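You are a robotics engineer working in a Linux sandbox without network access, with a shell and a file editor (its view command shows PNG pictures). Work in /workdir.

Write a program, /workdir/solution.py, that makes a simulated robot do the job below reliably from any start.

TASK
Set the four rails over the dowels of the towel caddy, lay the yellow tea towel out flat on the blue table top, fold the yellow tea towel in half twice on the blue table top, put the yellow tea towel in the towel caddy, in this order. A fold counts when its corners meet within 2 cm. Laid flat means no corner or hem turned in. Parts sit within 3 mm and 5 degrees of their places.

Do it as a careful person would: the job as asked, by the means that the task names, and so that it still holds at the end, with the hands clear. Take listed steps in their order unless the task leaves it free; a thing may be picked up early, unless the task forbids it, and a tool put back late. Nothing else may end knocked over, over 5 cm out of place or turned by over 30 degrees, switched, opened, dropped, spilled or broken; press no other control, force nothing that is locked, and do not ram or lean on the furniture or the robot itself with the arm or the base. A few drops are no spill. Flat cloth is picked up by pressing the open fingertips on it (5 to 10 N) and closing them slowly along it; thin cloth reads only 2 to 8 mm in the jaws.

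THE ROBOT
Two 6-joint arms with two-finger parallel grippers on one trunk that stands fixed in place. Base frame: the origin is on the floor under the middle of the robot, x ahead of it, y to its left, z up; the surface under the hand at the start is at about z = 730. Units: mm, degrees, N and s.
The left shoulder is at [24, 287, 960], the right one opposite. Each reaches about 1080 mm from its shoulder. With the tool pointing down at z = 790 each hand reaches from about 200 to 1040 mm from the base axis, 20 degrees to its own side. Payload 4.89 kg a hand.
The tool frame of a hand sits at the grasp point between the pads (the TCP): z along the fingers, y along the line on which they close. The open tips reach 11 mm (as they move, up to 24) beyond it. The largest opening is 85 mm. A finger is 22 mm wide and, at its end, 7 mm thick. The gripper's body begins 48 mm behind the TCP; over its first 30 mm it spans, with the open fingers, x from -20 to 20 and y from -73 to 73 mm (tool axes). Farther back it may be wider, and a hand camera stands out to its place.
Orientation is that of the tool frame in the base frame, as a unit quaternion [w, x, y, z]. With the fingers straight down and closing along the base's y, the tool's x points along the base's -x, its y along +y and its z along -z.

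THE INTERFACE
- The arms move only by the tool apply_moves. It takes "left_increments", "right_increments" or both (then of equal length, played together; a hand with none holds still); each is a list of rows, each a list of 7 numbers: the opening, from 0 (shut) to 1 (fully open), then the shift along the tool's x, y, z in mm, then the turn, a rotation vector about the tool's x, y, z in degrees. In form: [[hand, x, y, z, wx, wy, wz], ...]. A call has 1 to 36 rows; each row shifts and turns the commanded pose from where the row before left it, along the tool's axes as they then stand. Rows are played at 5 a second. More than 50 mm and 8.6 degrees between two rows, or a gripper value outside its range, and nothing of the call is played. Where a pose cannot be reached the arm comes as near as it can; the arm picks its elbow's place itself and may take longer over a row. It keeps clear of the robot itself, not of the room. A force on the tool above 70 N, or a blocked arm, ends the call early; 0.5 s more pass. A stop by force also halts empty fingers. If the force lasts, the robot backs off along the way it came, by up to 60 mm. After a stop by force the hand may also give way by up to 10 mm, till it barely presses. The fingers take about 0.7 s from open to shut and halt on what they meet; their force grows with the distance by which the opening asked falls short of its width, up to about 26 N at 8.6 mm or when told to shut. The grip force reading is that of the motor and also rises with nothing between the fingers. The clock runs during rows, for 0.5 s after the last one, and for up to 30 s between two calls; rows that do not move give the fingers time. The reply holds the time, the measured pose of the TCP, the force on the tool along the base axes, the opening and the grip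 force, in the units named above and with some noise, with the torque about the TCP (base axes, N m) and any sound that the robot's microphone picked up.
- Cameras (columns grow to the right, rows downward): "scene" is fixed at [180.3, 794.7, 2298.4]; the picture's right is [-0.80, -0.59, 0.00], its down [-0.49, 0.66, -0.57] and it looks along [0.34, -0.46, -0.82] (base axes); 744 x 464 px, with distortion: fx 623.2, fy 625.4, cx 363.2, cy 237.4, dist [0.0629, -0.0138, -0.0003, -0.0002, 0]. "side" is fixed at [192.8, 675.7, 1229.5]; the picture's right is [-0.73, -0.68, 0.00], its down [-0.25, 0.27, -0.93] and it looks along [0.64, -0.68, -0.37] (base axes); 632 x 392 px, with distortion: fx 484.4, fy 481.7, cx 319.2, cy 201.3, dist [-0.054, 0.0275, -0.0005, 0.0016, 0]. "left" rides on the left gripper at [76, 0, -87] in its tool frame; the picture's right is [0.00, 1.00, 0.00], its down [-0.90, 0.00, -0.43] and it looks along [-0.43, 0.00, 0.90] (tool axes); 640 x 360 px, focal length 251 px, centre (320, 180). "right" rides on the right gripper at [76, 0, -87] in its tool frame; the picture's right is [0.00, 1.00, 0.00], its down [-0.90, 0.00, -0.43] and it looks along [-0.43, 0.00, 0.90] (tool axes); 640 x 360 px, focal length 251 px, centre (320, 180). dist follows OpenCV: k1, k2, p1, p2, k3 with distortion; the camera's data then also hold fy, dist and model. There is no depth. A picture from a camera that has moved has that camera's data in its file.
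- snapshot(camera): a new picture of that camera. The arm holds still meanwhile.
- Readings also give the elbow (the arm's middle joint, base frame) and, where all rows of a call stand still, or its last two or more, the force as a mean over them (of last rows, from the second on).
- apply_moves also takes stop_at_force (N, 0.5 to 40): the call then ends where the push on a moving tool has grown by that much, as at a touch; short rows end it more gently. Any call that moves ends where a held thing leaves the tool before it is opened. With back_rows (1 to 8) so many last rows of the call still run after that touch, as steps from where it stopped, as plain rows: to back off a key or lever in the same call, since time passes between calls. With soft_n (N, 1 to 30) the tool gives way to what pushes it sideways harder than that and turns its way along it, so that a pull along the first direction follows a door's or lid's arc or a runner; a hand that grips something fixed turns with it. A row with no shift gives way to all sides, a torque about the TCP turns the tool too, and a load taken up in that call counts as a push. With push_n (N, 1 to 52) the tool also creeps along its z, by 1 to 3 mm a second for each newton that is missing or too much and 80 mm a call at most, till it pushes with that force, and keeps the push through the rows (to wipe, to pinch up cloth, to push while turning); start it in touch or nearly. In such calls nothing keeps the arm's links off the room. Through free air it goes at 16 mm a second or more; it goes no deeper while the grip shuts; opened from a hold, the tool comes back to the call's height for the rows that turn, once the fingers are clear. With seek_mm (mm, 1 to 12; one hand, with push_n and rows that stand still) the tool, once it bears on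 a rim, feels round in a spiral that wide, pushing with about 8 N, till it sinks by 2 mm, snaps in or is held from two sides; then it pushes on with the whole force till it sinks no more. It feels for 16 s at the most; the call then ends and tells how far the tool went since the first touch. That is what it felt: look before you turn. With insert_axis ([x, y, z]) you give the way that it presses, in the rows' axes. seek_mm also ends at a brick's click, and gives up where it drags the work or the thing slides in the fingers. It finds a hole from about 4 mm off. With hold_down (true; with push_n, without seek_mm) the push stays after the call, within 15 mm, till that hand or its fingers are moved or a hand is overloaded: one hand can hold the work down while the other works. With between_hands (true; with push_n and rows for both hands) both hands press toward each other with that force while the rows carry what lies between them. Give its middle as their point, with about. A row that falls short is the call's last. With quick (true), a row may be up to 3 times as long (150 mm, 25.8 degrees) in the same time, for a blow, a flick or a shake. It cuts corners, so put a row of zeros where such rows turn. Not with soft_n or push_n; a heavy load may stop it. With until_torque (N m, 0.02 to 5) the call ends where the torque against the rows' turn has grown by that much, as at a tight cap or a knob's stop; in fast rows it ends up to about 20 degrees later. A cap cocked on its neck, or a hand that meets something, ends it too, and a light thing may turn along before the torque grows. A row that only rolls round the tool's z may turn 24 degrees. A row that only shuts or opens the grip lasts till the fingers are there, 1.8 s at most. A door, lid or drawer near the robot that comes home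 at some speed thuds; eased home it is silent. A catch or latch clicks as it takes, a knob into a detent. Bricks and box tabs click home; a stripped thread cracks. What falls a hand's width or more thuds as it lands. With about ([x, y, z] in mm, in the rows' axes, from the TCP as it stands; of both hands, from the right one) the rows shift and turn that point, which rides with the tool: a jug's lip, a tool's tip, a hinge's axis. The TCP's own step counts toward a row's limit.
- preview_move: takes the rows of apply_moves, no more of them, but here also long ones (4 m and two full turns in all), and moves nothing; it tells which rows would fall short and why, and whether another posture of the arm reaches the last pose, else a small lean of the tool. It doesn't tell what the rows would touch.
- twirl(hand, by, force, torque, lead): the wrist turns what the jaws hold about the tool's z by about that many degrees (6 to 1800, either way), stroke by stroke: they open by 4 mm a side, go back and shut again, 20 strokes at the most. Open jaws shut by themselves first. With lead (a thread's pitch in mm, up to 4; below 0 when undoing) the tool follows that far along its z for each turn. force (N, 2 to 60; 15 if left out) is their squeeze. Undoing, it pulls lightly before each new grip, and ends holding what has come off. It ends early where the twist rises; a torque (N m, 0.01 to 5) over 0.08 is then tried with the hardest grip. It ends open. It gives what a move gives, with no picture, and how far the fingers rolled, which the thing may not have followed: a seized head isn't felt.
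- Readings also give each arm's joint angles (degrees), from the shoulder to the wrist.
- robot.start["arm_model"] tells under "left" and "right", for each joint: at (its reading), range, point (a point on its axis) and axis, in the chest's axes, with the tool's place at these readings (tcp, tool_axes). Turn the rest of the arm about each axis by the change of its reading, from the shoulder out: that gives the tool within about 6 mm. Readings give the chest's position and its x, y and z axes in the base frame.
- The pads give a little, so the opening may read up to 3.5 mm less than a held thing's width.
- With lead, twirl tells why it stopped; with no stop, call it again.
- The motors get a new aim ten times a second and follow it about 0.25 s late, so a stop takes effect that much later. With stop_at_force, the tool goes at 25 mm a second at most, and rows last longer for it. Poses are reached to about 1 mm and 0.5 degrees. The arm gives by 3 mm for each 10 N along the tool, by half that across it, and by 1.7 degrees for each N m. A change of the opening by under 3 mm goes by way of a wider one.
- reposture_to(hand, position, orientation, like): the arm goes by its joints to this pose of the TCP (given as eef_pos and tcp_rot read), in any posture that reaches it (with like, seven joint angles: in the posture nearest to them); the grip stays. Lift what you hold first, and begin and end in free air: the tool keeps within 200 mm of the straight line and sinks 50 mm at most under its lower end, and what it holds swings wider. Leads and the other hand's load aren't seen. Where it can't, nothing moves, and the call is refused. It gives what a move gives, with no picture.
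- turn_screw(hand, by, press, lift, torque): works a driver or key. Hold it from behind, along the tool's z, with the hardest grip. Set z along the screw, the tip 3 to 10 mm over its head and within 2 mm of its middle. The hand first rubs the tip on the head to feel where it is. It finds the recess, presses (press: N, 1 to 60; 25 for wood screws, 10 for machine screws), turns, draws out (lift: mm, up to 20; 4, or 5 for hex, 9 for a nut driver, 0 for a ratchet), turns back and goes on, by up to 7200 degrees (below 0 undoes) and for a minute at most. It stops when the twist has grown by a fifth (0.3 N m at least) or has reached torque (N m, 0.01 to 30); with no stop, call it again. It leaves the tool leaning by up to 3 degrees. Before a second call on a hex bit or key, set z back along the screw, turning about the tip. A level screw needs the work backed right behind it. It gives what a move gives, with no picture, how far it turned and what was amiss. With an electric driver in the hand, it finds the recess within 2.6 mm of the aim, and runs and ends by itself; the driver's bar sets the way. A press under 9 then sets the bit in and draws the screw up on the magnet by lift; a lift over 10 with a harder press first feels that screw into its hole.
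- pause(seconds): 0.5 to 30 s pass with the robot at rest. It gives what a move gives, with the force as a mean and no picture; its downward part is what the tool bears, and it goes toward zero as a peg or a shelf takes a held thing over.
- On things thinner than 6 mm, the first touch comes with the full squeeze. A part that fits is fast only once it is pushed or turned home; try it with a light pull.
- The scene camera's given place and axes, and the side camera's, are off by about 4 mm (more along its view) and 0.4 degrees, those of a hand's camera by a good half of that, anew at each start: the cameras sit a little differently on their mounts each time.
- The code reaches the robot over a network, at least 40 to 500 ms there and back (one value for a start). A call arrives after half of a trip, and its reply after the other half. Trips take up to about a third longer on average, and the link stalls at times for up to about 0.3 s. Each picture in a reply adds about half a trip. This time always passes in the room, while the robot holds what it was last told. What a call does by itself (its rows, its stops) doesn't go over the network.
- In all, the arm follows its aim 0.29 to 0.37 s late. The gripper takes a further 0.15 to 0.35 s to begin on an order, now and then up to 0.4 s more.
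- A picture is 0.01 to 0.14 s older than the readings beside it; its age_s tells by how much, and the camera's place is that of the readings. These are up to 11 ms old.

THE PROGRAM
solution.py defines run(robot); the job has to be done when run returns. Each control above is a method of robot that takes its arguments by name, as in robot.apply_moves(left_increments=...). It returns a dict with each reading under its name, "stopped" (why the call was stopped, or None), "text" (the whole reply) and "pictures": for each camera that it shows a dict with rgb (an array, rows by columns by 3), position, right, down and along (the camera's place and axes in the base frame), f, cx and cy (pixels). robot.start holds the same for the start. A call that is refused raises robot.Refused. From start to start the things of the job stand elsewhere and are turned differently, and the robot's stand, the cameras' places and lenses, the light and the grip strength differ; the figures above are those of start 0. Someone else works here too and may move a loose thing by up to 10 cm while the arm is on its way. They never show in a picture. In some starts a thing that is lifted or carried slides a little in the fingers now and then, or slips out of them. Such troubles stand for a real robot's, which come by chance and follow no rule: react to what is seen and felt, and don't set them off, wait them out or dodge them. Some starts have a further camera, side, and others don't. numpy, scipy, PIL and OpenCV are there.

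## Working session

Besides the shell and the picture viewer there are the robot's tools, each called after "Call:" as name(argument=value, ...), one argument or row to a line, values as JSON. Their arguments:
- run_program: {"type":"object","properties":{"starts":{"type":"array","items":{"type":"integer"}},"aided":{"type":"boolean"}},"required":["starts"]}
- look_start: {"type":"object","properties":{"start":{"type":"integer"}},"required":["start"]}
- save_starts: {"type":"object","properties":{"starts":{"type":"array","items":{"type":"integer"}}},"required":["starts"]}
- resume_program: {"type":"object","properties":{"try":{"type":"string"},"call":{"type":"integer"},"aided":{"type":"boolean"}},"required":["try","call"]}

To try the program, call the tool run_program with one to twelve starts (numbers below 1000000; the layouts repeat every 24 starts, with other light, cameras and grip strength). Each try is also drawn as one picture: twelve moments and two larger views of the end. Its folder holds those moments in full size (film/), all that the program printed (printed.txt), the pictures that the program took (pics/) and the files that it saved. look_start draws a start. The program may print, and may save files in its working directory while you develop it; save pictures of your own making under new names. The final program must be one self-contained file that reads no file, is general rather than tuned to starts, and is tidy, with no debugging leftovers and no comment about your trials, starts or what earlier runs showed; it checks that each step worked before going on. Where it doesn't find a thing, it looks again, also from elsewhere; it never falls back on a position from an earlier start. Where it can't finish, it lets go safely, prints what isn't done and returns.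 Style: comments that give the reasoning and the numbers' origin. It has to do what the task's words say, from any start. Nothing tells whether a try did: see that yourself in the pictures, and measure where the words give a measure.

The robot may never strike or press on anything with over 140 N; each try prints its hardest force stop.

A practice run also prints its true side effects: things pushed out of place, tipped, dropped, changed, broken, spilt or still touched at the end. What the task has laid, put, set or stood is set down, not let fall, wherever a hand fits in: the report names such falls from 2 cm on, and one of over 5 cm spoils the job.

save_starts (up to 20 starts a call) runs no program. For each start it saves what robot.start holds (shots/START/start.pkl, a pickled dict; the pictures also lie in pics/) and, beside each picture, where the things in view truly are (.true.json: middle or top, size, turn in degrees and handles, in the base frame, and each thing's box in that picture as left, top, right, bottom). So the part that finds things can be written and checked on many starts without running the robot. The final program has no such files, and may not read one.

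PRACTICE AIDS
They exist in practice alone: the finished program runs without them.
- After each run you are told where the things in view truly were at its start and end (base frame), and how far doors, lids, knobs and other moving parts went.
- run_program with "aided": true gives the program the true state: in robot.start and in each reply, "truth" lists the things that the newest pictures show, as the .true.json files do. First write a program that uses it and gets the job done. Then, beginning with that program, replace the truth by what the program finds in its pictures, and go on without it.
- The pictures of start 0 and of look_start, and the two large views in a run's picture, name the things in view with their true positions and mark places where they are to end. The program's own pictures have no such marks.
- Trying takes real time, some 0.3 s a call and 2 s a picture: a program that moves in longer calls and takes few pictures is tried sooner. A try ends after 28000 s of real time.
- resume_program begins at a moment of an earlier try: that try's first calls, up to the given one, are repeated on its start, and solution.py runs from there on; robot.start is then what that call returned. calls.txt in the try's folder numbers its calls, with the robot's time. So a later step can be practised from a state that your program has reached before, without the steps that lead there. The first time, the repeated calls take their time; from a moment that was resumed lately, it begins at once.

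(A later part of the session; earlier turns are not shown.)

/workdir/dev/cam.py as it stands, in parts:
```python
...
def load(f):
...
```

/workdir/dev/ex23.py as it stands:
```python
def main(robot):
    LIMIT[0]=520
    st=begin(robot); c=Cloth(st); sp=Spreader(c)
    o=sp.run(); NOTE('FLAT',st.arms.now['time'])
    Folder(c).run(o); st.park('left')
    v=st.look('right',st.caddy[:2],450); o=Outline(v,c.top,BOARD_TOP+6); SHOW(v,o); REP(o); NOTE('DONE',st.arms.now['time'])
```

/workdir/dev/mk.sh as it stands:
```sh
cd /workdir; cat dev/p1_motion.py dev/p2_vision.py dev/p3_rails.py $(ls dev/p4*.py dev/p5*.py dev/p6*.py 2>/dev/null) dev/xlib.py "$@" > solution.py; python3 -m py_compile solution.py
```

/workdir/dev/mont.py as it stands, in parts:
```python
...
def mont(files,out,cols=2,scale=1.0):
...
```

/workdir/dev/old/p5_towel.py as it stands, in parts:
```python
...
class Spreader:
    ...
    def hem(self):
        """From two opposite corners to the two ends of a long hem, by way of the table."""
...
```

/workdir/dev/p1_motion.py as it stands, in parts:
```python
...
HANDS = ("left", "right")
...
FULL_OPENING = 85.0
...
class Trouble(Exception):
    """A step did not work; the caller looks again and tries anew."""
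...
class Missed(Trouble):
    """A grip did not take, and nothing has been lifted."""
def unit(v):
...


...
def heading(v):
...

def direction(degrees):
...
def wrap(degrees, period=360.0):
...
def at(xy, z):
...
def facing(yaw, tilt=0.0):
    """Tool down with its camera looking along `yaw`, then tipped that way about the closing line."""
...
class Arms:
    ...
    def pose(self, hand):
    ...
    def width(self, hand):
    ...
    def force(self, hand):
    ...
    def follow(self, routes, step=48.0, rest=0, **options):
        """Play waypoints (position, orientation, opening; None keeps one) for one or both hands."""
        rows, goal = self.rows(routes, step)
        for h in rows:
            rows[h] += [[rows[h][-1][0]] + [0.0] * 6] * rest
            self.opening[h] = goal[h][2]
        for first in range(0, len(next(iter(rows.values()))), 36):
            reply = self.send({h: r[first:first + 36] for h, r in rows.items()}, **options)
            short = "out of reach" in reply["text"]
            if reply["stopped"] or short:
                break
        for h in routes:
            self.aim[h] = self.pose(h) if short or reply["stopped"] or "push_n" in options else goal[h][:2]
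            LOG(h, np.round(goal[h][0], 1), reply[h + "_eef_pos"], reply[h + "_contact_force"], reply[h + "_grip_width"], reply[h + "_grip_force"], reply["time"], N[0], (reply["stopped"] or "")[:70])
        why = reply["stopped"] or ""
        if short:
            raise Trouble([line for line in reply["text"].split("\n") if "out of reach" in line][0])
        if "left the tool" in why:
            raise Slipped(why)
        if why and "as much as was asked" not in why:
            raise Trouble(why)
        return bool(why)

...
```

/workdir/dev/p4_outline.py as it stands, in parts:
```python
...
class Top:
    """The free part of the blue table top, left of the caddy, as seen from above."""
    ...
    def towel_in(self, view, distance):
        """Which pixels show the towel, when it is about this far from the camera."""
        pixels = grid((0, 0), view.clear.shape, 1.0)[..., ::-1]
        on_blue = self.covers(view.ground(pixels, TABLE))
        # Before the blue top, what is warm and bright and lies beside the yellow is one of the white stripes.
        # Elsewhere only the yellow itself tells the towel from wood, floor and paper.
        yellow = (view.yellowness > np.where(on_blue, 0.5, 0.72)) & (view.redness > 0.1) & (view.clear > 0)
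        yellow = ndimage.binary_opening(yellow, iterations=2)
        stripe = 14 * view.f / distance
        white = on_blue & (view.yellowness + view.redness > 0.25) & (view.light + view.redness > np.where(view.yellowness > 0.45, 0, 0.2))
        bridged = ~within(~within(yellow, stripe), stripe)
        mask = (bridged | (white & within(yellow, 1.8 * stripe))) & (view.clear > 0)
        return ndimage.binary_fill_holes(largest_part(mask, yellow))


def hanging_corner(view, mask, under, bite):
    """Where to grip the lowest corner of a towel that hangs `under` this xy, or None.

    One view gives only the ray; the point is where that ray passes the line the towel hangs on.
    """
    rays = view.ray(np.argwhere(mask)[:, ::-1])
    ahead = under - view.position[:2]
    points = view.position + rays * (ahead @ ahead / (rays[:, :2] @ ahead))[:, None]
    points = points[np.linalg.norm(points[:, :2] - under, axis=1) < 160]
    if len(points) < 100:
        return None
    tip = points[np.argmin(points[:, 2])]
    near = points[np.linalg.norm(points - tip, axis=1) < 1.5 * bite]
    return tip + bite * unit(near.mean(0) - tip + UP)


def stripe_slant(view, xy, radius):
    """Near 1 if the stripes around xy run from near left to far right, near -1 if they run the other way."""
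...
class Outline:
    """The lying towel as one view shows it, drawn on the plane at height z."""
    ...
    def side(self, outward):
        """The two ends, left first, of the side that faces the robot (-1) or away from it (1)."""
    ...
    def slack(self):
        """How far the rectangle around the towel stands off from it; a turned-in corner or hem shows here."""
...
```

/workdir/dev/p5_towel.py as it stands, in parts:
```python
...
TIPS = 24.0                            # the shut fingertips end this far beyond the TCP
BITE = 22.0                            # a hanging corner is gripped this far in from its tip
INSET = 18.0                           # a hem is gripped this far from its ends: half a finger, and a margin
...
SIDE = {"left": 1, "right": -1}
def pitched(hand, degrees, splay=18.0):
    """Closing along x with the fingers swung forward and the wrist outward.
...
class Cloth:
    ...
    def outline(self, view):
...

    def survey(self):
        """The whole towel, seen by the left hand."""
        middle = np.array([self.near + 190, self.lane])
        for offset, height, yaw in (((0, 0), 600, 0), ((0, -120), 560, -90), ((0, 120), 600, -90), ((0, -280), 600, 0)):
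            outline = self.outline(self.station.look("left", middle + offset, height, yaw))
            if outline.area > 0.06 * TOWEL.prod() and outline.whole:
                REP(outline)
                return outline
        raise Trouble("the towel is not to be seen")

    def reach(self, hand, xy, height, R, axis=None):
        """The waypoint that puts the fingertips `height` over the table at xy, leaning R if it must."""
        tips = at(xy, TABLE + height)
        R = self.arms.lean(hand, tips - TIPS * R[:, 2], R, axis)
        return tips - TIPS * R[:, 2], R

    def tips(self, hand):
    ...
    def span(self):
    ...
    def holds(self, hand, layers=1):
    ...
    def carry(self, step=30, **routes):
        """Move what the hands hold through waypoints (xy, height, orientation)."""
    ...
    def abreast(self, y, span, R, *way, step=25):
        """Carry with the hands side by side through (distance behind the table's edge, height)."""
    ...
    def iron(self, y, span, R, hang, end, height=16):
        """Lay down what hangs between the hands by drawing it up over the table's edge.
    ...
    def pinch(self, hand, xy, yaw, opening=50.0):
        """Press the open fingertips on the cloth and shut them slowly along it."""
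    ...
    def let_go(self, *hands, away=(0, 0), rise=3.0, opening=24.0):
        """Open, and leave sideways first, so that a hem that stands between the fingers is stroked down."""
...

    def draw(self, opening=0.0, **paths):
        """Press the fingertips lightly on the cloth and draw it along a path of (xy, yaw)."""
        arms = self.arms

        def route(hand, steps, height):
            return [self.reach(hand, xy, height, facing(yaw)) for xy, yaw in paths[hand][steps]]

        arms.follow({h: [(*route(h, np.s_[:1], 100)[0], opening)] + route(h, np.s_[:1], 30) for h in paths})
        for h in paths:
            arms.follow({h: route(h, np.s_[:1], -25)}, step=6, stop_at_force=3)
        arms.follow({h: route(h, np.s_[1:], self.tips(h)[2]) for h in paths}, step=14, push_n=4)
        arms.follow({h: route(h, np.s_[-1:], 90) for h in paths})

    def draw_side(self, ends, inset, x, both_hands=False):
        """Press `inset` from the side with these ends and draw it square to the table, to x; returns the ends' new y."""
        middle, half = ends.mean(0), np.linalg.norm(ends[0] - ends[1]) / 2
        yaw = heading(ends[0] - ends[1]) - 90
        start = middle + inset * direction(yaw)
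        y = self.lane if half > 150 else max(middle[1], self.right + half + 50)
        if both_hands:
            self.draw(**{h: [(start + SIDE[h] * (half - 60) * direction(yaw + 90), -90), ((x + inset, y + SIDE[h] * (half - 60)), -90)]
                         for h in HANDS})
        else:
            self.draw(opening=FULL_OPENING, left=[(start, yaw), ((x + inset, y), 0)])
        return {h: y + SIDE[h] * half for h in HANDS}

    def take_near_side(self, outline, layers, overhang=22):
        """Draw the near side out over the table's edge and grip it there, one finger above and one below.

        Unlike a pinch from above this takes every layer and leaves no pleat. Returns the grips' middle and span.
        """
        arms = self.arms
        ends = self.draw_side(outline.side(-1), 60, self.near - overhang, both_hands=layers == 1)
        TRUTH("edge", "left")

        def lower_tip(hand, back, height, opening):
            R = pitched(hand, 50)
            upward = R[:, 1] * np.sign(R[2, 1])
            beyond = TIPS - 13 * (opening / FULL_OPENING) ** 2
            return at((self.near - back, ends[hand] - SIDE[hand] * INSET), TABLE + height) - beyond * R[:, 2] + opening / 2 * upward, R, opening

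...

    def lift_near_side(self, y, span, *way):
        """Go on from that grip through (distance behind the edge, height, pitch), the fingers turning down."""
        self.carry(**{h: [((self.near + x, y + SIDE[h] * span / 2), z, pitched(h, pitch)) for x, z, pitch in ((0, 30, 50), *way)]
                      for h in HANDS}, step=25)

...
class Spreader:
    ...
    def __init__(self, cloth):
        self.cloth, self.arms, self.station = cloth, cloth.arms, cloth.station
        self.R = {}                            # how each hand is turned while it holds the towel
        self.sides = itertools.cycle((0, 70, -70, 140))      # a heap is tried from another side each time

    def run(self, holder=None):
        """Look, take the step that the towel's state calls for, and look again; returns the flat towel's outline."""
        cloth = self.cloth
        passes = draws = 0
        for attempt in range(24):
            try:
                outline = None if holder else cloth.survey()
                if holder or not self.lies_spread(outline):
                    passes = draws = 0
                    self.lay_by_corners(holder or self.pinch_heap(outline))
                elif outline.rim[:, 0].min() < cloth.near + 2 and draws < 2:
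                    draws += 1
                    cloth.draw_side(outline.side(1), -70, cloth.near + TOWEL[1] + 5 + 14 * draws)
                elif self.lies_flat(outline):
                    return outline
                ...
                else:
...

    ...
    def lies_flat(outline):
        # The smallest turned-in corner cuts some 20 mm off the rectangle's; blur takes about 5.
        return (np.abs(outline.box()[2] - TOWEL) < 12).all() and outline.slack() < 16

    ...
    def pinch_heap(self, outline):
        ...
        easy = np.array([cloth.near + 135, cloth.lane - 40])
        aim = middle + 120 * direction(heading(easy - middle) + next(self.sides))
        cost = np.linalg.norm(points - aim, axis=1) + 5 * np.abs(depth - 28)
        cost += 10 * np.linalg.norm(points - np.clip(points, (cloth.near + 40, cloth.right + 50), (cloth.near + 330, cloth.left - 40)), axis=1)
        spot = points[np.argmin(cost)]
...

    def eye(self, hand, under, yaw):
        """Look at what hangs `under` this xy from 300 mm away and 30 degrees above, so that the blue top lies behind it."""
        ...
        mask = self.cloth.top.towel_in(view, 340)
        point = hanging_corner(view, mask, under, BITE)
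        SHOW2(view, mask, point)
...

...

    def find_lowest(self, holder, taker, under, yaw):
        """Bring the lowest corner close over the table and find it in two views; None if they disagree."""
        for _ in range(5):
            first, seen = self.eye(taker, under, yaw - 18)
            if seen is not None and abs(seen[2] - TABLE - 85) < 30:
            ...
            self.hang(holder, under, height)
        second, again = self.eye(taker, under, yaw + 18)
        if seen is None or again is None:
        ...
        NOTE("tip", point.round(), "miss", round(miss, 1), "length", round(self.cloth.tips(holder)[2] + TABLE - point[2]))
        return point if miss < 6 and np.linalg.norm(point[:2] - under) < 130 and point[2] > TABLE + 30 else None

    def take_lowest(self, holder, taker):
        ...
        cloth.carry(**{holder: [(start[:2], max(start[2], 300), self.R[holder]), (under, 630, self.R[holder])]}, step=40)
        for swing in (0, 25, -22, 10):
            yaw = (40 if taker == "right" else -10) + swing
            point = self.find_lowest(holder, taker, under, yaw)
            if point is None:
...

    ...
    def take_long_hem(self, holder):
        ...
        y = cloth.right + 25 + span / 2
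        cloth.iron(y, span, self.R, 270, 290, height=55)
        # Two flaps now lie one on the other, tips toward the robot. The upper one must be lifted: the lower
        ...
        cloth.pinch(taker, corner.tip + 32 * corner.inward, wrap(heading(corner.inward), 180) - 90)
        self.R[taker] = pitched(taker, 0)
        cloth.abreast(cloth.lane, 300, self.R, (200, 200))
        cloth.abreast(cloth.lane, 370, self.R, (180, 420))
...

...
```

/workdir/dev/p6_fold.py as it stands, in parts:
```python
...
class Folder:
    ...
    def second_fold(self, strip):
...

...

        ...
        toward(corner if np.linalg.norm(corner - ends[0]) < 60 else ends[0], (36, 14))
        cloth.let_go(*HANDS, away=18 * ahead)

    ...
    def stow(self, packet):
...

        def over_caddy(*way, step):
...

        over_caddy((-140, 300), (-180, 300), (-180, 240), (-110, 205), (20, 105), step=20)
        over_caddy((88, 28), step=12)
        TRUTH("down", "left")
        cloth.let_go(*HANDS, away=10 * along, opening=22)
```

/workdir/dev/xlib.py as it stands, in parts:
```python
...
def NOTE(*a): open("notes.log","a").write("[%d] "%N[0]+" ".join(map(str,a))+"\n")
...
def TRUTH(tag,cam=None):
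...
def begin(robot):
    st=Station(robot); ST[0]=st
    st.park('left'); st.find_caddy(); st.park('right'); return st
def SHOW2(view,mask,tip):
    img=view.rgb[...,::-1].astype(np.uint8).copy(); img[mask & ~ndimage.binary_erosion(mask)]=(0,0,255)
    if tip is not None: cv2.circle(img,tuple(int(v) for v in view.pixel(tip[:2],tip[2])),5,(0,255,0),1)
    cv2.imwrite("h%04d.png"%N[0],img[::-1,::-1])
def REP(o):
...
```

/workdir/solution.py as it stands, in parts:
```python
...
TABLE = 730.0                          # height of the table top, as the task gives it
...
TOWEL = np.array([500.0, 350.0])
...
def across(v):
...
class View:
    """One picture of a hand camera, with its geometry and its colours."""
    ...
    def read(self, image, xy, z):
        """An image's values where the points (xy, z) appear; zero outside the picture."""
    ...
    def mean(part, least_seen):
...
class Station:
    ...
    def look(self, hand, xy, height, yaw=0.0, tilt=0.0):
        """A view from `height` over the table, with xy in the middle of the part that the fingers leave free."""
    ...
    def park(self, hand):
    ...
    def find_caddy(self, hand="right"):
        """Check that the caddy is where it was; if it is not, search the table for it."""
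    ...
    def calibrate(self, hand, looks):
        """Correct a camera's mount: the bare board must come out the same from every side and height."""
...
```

View /tmp/m.jpg

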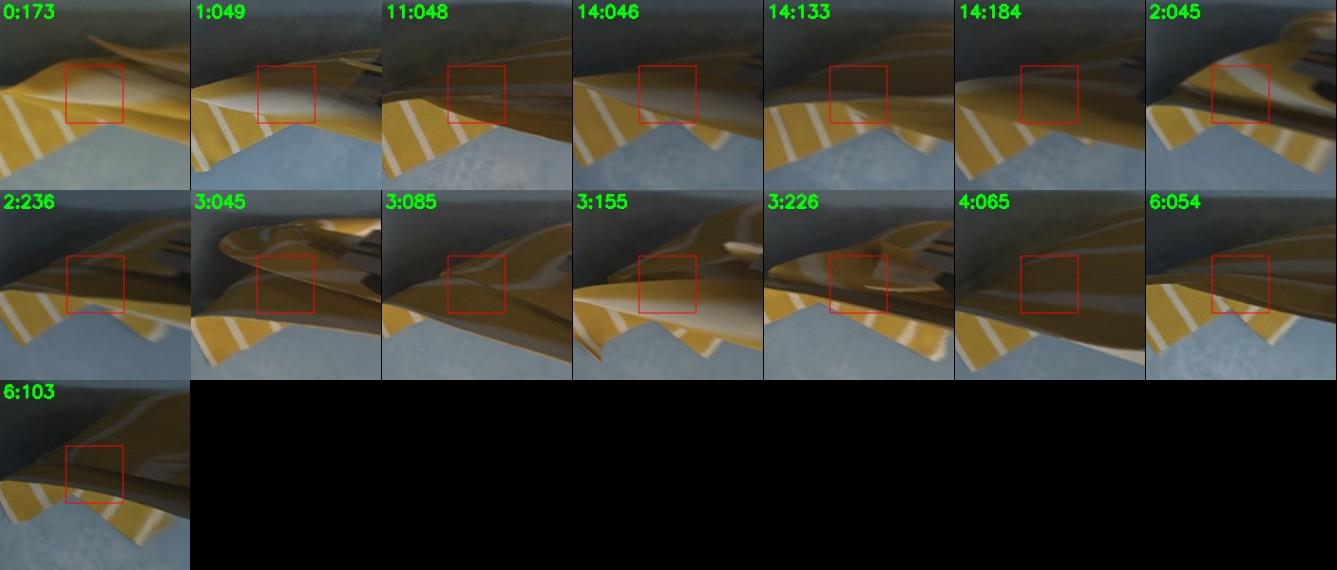

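```bash
cd /workdir; grep -h "took\|tip \|stretch 600\|TROUBLE" runs/043_start0/notes.log | head -32 | cut -c1-60; grep -h "took\|tip " runs/043_start1/notes.log | tail -14 | cut -c1-60;  python3 - <<'P'
import cv2,sys,glob
sys.path.insert(0,'dev'); from mont import mont
L=[(11,85),(11,87),(1,109),(2,132),(4,110),(6,156)]
ims=[]
for s,n in L:
    i=cv2.imread(f'runs/043_start{s}/o{n:04d}.png'); i=(cv2.resize(i,(500,330)) if s==11 else i[80:410,110:610]).copy(); cv2.putText(i,f'{s}:{n}',(3,24),0,0.8,(0,255,0),2); ims.append(i)
fs=sorted(glob.glob('runs/043_start0/h*.png')); fs=[f for f in fs if 55<int(f[-8:-4])<125][::3][:6]
for f in fs:
    i=cv2.resize(cv2.imread(f),(500,330)); cv2.putText(i,f[-8:-4],(3,24),0,0.8,(0,255,0),2); ims.append(i)
mont(ims,'/tmp/m.jpg',3,0.9)
P
```

```text
[25] tip [718. 122. 836.] miss 1.4 length 471
[29] took right 1.6
[36] tip [699. 199. 854.] miss 11.4 length 506
[53] tip [565. 118. 912.] miss 68.9 length 297
[63] tip [690. 203. 896.] miss 30.9 length 483
[79] tip [696. 198. 858.] miss 6.8 length 505
[79] TROUBLE the hanging corner could not be gripped
[91] tip [703. 195. 854.] miss 10.1 length 506
[108] tip [616. 138. 883.] miss 55.4 length 361
[115] tip [705. 197. 887.] miss 20.4 length 497
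[122] tip [705. 195. 838.] miss 6.3 length 505
[122] TROUBLE the hanging corner could not be gripped
[134] tip [715. 198. 852.] miss 10.5 length 508
[150] tip [700. 188. 834.] miss 3.7 length 489
[153] took left 2.1
[163] tip [739. 134. 818.] miss 1.0 length 457
[167] took right 1.8
[169] stretch 600 521.0 [ 0.  -2.8 -0.9] [ 0.   1.8 -0.1] [2
[40] tip [709. 302. 845.] miss 2.5 length 467
[43] took left 2.2
[181] tip [1061.  489.  650.] miss 0.0 length 616
[185] tip [877. 480. 702.] miss 12.6 length 564
[189] tip [763. 340. 801.] miss 6.0 length 465
[193] tip [1028.  541.  645.] miss 11.5 length 621
[208] tip [1030.  485.  617.] miss 11.2 length 627
[212] tip [789. 244. 797.] miss 1.1 length 447
[216] took right 6.3
[224] tip [1133.  387.  602.] miss 21.7 length 650
[228] tip [781. 235. 812.] miss 1.4 length 441
[232] took right 2.7
[245] tip [713. 205. 824.] miss 0.1 length 443
[248] took left 1.8
```

View /tmp/m.jpg

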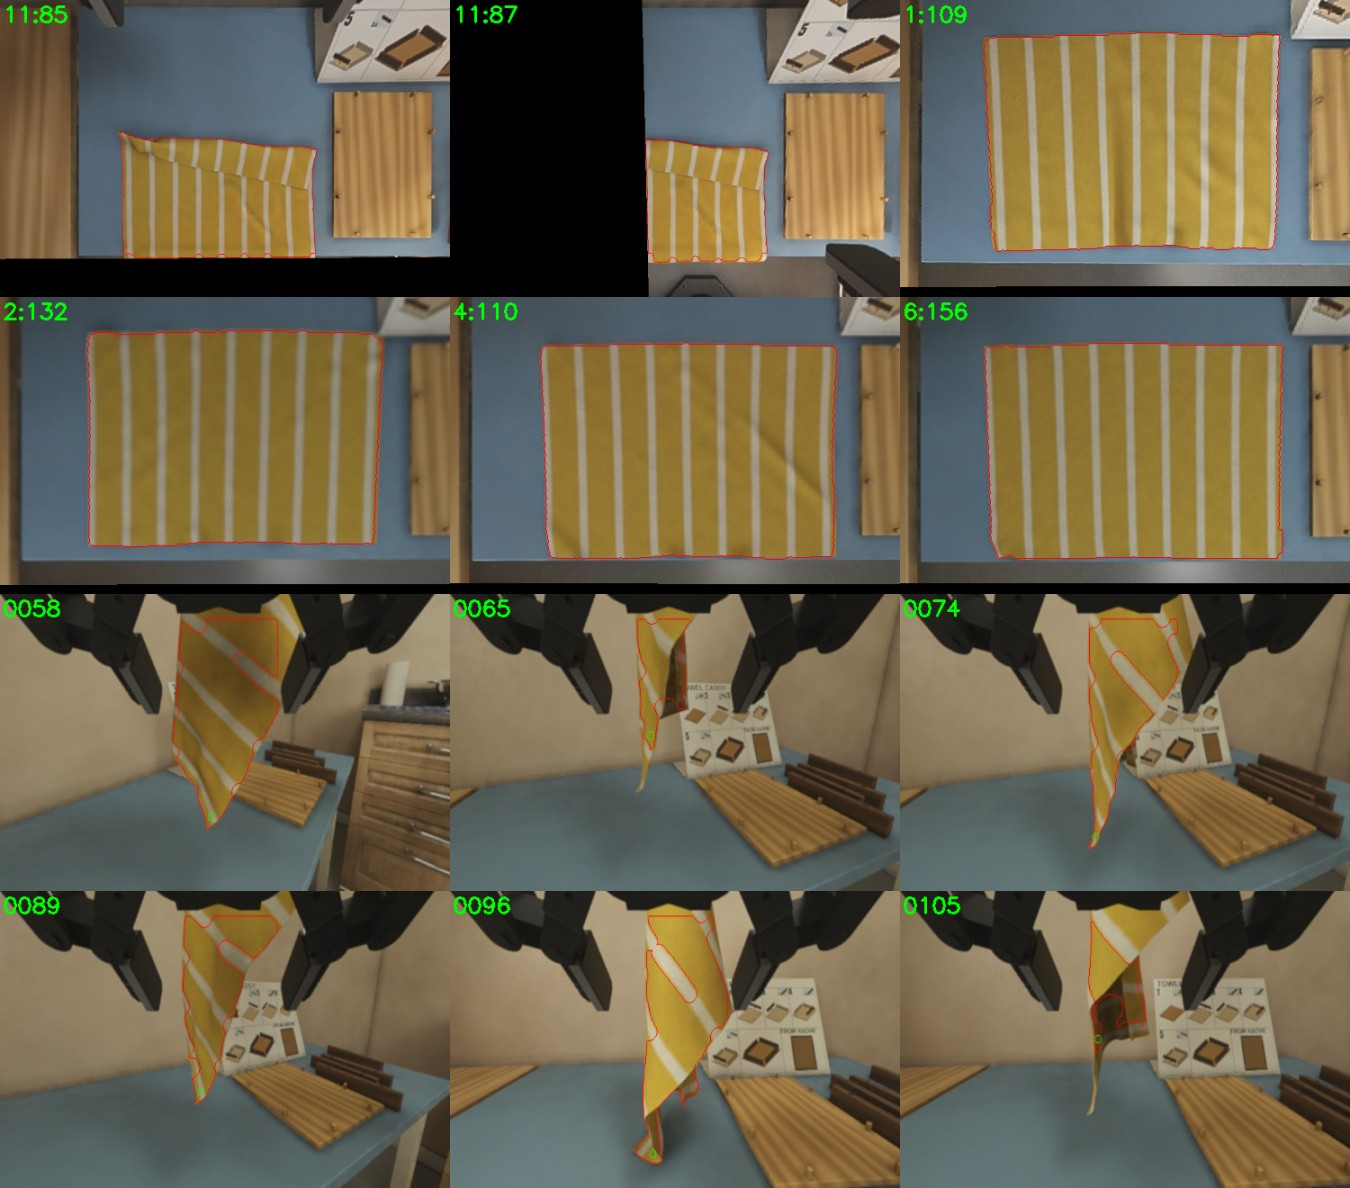

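```bash
cd /workdir; python3 - <<'P'
import cv2,sys,glob
sys.path.insert(0,'dev'); from mont import mont
ims=[]
fs=sorted(glob.glob('runs/043_start1/h*.png')); fs=[f for f in fs if 175<int(f[-8:-4])<194][:8]
for f in fs:
    i=cv2.resize(cv2.imread(f),(480,270)); cv2.putText(i,f[-8:-4],(3,24),0,0.8,(0,255,0),2); ims.append(i)
mont(ims,'/tmp/m.jpg',4,0.75)
P
grep -E "TRUE +\[|STEP|TRUE down" runs/043_start4/notes.log | tail -12 | cut -c1-130;  grep -E "TRUE +\[|STEP|TRUE down|far|TRUE arc" runs/043_start0/notes.log | tail -12 | cut -c1-130;  grep -E "far|TRUE arc" runs/043_start4/notes.log | cut -c1-130
```

```text
[162] TRUE  [[580,33,695],[571,526,703],[905,527,731],[905,41,731]] 0.92 737.0 [327, 493, 335, 486]
[170] TRUE  [[586,39,731],[592,523,734],[944,531,731],[940,35,731]] 1.0 737.0 [354, 484, 352, 496]
[170] STEP first_fold
[185] TRUE  [[614,31,733],[615,525,736],[617,531,731],[615,34,731]] 0.51 742.0 [4, 494, 8, 497]
[185] STEP swing_strip
[194] TRUE  [[603,266,733],[1093,273,736],[1099,271,731],[605,265,731]] 0.51 742.0 [3, 490, 8, 494]
[194] STEP second_fold
[213] TRUE  [[874,250,735],[871,262,736],[876,260,731],[869,248,737]] 0.27 754.0 [6, 12, 7, 15]
[213] STEP swing_packet
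[221] TRUE  [[615,72,734],[619,59,736],[613,62,731],[620,74,737]] 0.26 753.0 [6, 14, 8, 15]
[221] STEP stow
[234] TRUE down [[874,-212,782],[875,-227,775],[872,-224,777],[875,-212,776]] 0.24 783.0 [6, 17, 5, 12]
[200] TRUE  [[608,534,731],[592,49,733],[945,47,736],[949,531,731]] 0.98 745.0 [341, 485, 353, 484]
[200] STEP first_fold
[215] TRUE  [[617,532,732],[619,38,735],[623,40,731],[620,534,731]] 0.5 739.0 [4, 494, 6, 494]
[215] STEP swing_strip
[224] TRUE  [[1101,272,732],[613,269,735],[615,264,731],[1103,269,731]] 0.51 737.0 [4, 488, 7, 488]
[224] STEP second_fold
[235] far [[869.0, 275.0], [875.0, 105.0]]
[235] TRUE arc2 [[870,275,732],[618,264,988],[617,262,982],[872,272,731]] 0.27 988.0 [4, 359, 6, 358]
[237] far [870. 275.]
[237] TRUE arc2 [[870,275,732],[784,268,832],[783,267,826],[872,272,731]] 0.26 832.0 [4, 132, 6, 130]
[243] TRUE  [[871,276,732],[869,274,734],[846,274,739],[874,273,731]] 0.26 748.0 [4, 3, 24, 29]
[243] STEP swing_packet
[205] far [[873.0, 257.0], [880.0, 86.0]]
[205] TRUE arc2 [[615,261,987],[867,260,736],[873,259,731],[614,260,983]] 0.28 988.0 [4, 356, 8, 361]
[207] far [873. 258.]
[207] TRUE arc2 [[787,243,830],[867,261,736],[873,259,731],[786,242,827]] 0.27 834.0 [3, 125, 8, 131]
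```

View /tmp/m.jpg

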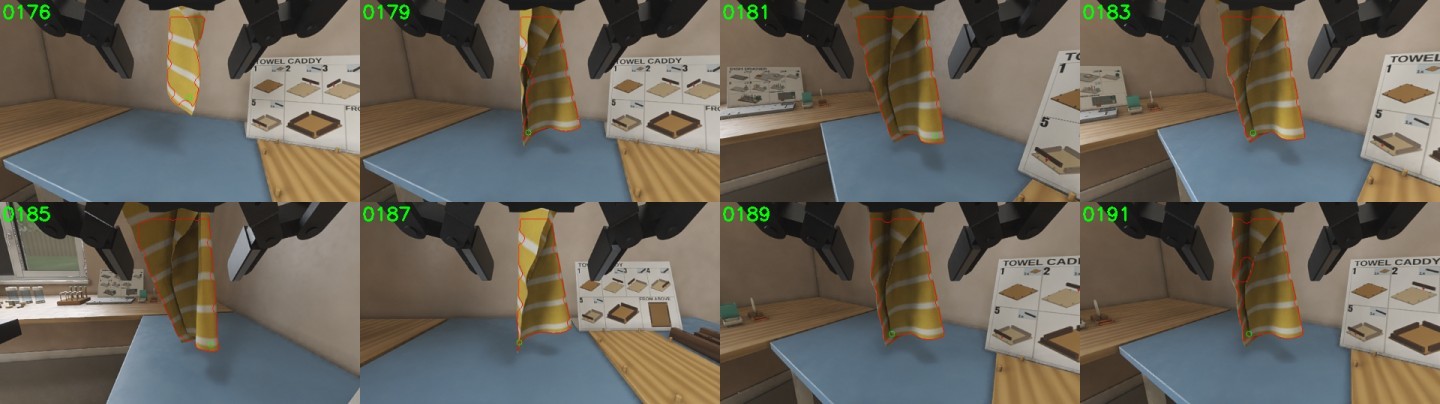

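```bash
cd /workdir; cat > dev/ed.py <<'P'
def sub(f,a,b):
    f='/workdir/dev/'+f; s=open(f).read(); assert s.count(a)==1,(f,a,s.count(a)); open(f,'w').write(s.replace(a,b))
def between(f,a,b,new):
    f='/workdir/dev/'+f; s=open(f).read(); i=s.index(a); j=s.index(b,i) if b else len(s); open(f,'w').write(s[:i]+new+s[j:])
P
python3 - <<'P'
import sys; sys.path.insert(0,'dev'); from ed import *
f='p1_motion.py'
sub(f,'''        for h in routes:
            self.aim[h] = self.pose(h) if short or reply["stopped"] or "push_n" in options else goal[h][:2]
''','''        why = reply["stopped"] or ""
        if "passed its limit" in why:
            self.now.update(self.robot.pause(seconds=1.0))          # the arm backs off after these readings
        for h in routes:
            astray = np.linalg.norm(self.pose(h)[0] - goal[h][0]) > 9
            self.aim[h] = self.pose(h) if astray or short or why or "push_n" in options else goal[h][:2]
''')
sub(f,'''        why = reply["stopped"] or ""
        if short:''','''        if short:''')
f='p4_outline.py'
sub(f,"        yellow = ndimage.binary_opening(yellow, iterations=2)\n","        yellow = ndimage.binary_opening(yellow, iterations=2) | (yellow & ndimage.binary_erosion(on_blue, iterations=4))\n")
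sub(f,"np.where(on_blue, 0.5, 0.72)","np.where(on_blue, 0.46, 0.72)")
sub(f,"def hanging_corner(view, mask, under, bite):","def hanging_corner(view, mask, under, bite, bias):")
sub(f,'''    One view gives only the ray; the point is where that ray passes the line the towel hangs on.
''','''    One view gives only the ray; the point is where that ray passes the line the towel hangs on.
    `bias` favours one side, so that two views agree on one of two corners that hang equally low.
''')
sub(f,"np.argmin(points[:, 2])]","np.argmin(points[:, 2] + bias * points[:, :2] @ across(unit(ahead)))]")
f='p5_towel.py'
between(f,"    def survey(self):","    def reach(",'''    def survey(self):
        """The whole towel as the left hand sees it, or else as much of it as can be seen."""
        middle = np.array([self.near + 182, self.lane])
        seen = []
        for offset, height, yaw in (((0, 0), 600, 0), ((-60, 0), 600, 0), ((70, 0), 600, 0), ((0, -280), 600, 0), ((0, 120), 600, -90)):
            seen.append(self.outline(self.station.look("left", middle + offset, height, yaw)))
            if seen[-1].area > 0.06 * TOWEL.prod() and seen[-1].whole:
                REP(seen[-1])
                return seen[-1]
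        best = max(seen, key=lambda outline: outline.area)
        if best.area < 0.02 * TOWEL.prod():
            raise Trouble("the towel is not to be seen")
        REP(best)
        return best

''')
between(f,"    def draw(self","    def lift_near_side",'''    def draw(self, opening=0.0, **paths):
        """Press the fingertips lightly on the cloth and draw it along a path of (xy, yaw)."""
        arms = self.arms
        # A hand keeps the lean that its path's end calls for, so that the same edge of the fingers touches all along.
        lean = {h: self.reach(h, path[-1][0], 0, facing(path[-1][1]))[1] @ facing(path[-1][1]).T for h, path in paths.items()}

        def route(hand, steps, height):
            return [self.reach(hand, xy, height, lean[hand] @ facing(yaw)) for xy, yaw in paths[hand][steps]]

        arms.follow({h: [(*route(h, np.s_[:1], 90)[0], opening)] + route(h, np.s_[:1], 30) for h in paths})
        for h in paths:
            arms.follow({h: route(h, np.s_[:1], -25)}, step=6, stop_at_force=3)
        arms.follow({h: route(h, np.s_[1:], self.tips(h)[2] - 0.5) for h in paths}, step=11, push_n=4)
        arms.follow({h: route(h, np.s_[-1:], 90) for h in paths})

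    def draw_side(self, ends, inset, x):
        """Press `inset` from the side with these ends, and draw that side to x, square to the table."""
        middle, half = ends.mean(0), np.linalg.norm(ends[0] - ends[1]) / 2
        yaw = heading(ends[0] - ends[1]) - 90
        start = middle + inset * direction(yaw)
        if half > 150:
            self.draw(**{h: [(start + SIDE[h] * (half - 50) * direction(yaw + 90), -90), ((x + inset, self.lane + SIDE[h] * (half - 50)), -90)]
                         for h in HANDS})
        else:
            self.draw(opening=FULL_OPENING, left=[(start, yaw), ((x + inset, max(middle[1], self.right + half + 50)), 0)])

    def at_edge(self, y, width):
        """Where the towel's left and right rim cross the table's edge."""
        rim = self.outline(self.station.look("left", np.array([self.near + 30, y]), 260 + width / 3)).points
        rim = rim[np.abs(rim[:, 0] - self.near - 20) < 12, 1]
        if len(rim) < 500 or abs(np.ptp(rim) - width) > 45:
            raise Missed("the towel does not lie at the table's edge")
        return dict(zip(HANDS, np.percentile(rim, (99.7, 0.3))))

    def take_near_side(self, outline, layers, overhang=24):
        """Draw the near side out over the table's edge and grip it there, one finger above and one below.

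        Unlike a pinch from above this takes every layer and leaves no pleat. Returns the grips' middle and span.
        """
        arms = self.arms
        near = outline.side(-1)
        self.draw_side(near, 60, self.near - overhang)
        ends = self.at_edge(self.lane if layers == 1 else near[:, 1].mean(), np.linalg.norm(near[0] - near[1]))
        NOTE("ends", {h: round(y) for h, y in ends.items()}); TRUTH("edge")

        def lower_tip(hand, back, height, opening):
            R = pitched(hand, 50)
            upward = R[:, 1] * np.sign(R[2, 1])
            beyond = TIPS - 13 * (opening / FULL_OPENING) ** 2
            return at((self.near - back, ends[hand] - SIDE[hand] * INSET), TABLE + height) - beyond * R[:, 2] + opening / 2 * upward, R, opening

        def move(*way, **options):
            return arms.follow({h: [lower_tip(h, *w) for w in way] for h in HANDS}, **options)

        # The overhang droops, so the lower finger comes up under it close to the edge. Should it catch
        # under the table top, it tries again a little farther out.
        move((45, 90, 74), (45, -44, 74))
        for back in (6, 10, 14):
            move((back + 6, -44, 74), (back, -42, 74), step=16)
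            if not move((back, -14, 74), (back + 1, 7, 74), step=5, stop_at_force=6):
                move(*[(back + 1, 7, opening) for opening in range(60, -1, -10)], rest=3)
                break
        NOTE("overhang", layers, back, [arms.width(h) for h in HANDS], [arms.force(h) for h in HANDS])
        if not all(self.holds(h, layers) for h in HANDS):
            arms.follow({h: [(None, None, max(arms.opening[h], 30))] + [(arms.aim[h][0] + [-55, 0, up],) for up in (0, 130)] for h in HANDS})
            self.draw_side(np.array([(self.near - overhang, ends[h]) for h in HANDS]), 60, self.near + 20)
            raise Missed("the fingers did not get all of the near side")
        return (ends["left"] + ends["right"]) / 2, ends["left"] - ends["right"] - 2 * INSET

''')
sub(f,'''                elif outline.rim[:, 0].min() < cloth.near + 2 and draws < 2:
                    draws += 1
                    cloth.draw_side(outline.side(1), -70, cloth.near + TOWEL[1] + 5 + 14 * draws)
''','''                elif outline.rim[:, 0].min() < cloth.near + 4 and draws < 2:
                    draws += 1
                    far = outline.side(1)
                    cloth.draw_side(far, -105, max(cloth.near + TOWEL[1] + 22, far[:, 0].mean() + 15))
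''')
sub(f,"outline.slack() < 16","outline.slack() < 18")
between(f,"        aim = middle + 120","        cost += 10",'''        cost = 5 * np.abs(depth - 28) - points @ direction(heading(easy - middle) + next(self.sides))
''')
sub(f,"self.sides = itertools.cycle((0, 70, -70, 140))","self.sides = itertools.cycle((20, -50, 100, -120))")
sub(f,"def eye(self, hand, under, yaw):","def eye(self, hand, under, yaw, bias):")
sub(f,"hanging_corner(view, mask, under, BITE)","hanging_corner(view, mask, under, BITE, bias)")
sub(f,"def find_lowest(self, holder, taker, under, yaw):","def find_lowest(self, holder, taker, under, yaw, bias):")
sub(f,"self.eye(taker, under, yaw - 18)","self.eye(taker, under, yaw - 18, bias)")
sub(f,"self.eye(taker, under, yaw + 18)","self.eye(taker, under, yaw + 18, bias)")
sub(f,"if miss < 6 and","if miss < 8 and")
sub(f,"for swing in (0, 25, -22, 10):","for swing, bias in ((0, 0), (25, 0.5), (-22, -0.5), (10, 0.3)):")
sub(f,"self.find_lowest(holder, taker, under, yaw)","self.find_lowest(holder, taker, under, yaw, bias)")
between(f,"        cloth.iron(y, span, self.R, 270, 290","        self.R[taker] = pitched",'''        cloth.iron(y, span, self.R, 270, 295, height=50)
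        cloth.carry(left=[((cloth.near + 300, y + span / 2), 16, facing(-90, 15))], step=12)
        cloth.let_go("left", away=(0, 35), opening=40)
        # Two flaps now lie one on the other, tips toward the robot. The upper one must be lifted: the lower
        # one would take the other along, draped over its hem. The stripes in the middle tell which is which.
        view = self.station.look("left", np.array([cloth.near + 170, y + 40]), 560)
        flaps = cloth.outline(view)
        if flaps.area < 0.2 * TOWEL.prod():
            raise Trouble("the towel does not lie where it was laid")
        slant = stripe_slant(view, flaps.points.mean(0) + [10, 0], 45)
        taker = "right" if slant > 0 else "left"
        corner, end = flaps.corner(direction(180 - 25 * SIDE[taker])), flaps.corner(direction(80))
        apart = np.linalg.norm(corner.tip - (end.tip if taker == "right" else cloth.tips("right")[:2]))
        NOTE("flap slant", round(slant, 2), taker, corner.tip.round(), round(apart), round(heading(corner.inward))); TRUTH("flaps")
        if corner.tip[0] > cloth.near + 200 or not 340 < apart < 530:
            raise Trouble("the other end of the long hem does not lie open")
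        if taker == "right":
            cloth.pinch("left", end.tip + 35 * end.inward, -90, opening=60)
            cloth.let_go("right", opening=40)
        cloth.pinch(taker, corner.tip + 32 * corner.inward, wrap(heading(corner.inward), 180) - 90)
        self.R["left"] = pitched("left", 0)
''')
sub(f,"        cloth.abreast(cloth.lane, 300, self.R, (200, 200))","        cloth.abreast(cloth.lane, 300, self.R, (200, 200))")
f='p6_fold.py'
sub(f,"cloth.let_go(*HANDS, away=18 * ahead)","cloth.let_go(*HANDS, away=30 * ahead, opening=19)")
sub(f,"over_caddy((88, 28), step=12)","over_caddy((84, 28), step=12)")
sub(f,"away=10 * along, opening=22)","away=28 * along, opening=20)")
sub('xlib.py',"st.park('left'); st.find_caddy(); st.park('right'); return st","""st.park('left'); st.find_caddy(); st.park('right')
    try: st.calibrate('left',[((0,0),450,0),((0,0),370,-90),((-70,50),240,0),((0,20),400,70),((0,150),400,0)])
    except Trouble as e: NOTE('TROUBLE',e)
    return st""")
P
sh dev/mk.sh dev/ex23.py
cat > /tmp/t.py <<'P'
import sys,json,cv2,numpy as np,glob,re
sys.path.insert(0,'/workdir'); import os; os.chdir('/tmp')
import solution as S
def pic(p):
    d=json.load(open(p[:-3]+'json')); d['rgb']=cv2.imread(p)[...,::-1]; return d
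for st,y0 in ((14,49),(0,-1),(4,-1),(2,99),(11,-101)):
    fs=sorted(glob.glob(f'/workdir/runs/042_start{st}/pics/*_left.png'))[1:]
    v0=S.View(pic(fs[0])); top=S.Top(v0,np.array([785,y0+320]),y0); out=[]
    for f in fs[1:]:
        d=pic(f)
        if abs(d['position'][2]-1290)>8 or abs(d['right'][1])<0.9: continue
        v=S.View(d,table_colour=v0.table_colour); o=S.Outline(v,top)
        out.append(round(S.stripe_slant(v,o.points.mean(0)+[10,0],45),2))
    print(st,out)
P
python3 /tmp/t.py
```

```text
14 [np.float32(0.98), np.float32(0.98), np.float32(0.25), np.float32(-0.87)]
0 [np.float32(0.93), np.float32(-0.9), np.float32(-0.99), np.float32(-0.88), np.float32(-0.98)]
4 [np.float32(1.0), np.float32(0.99), np.float32(0.88), np.float32(0.95), np.float32(0.99)]
2 [np.float32(0.81), np.float32(0.96), np.float32(1.0), np.float32(0.96)]
11 [np.float32(0.71), np.float32(0.94), np.float32(0.97), np.float32(0.9), np.float32(-0.97), np.float32(-0.81), np.float32(-0.87), np.float32(-0.44), np.float32(-0.99), np.float32(0.18), np.float32(0.98)]
```

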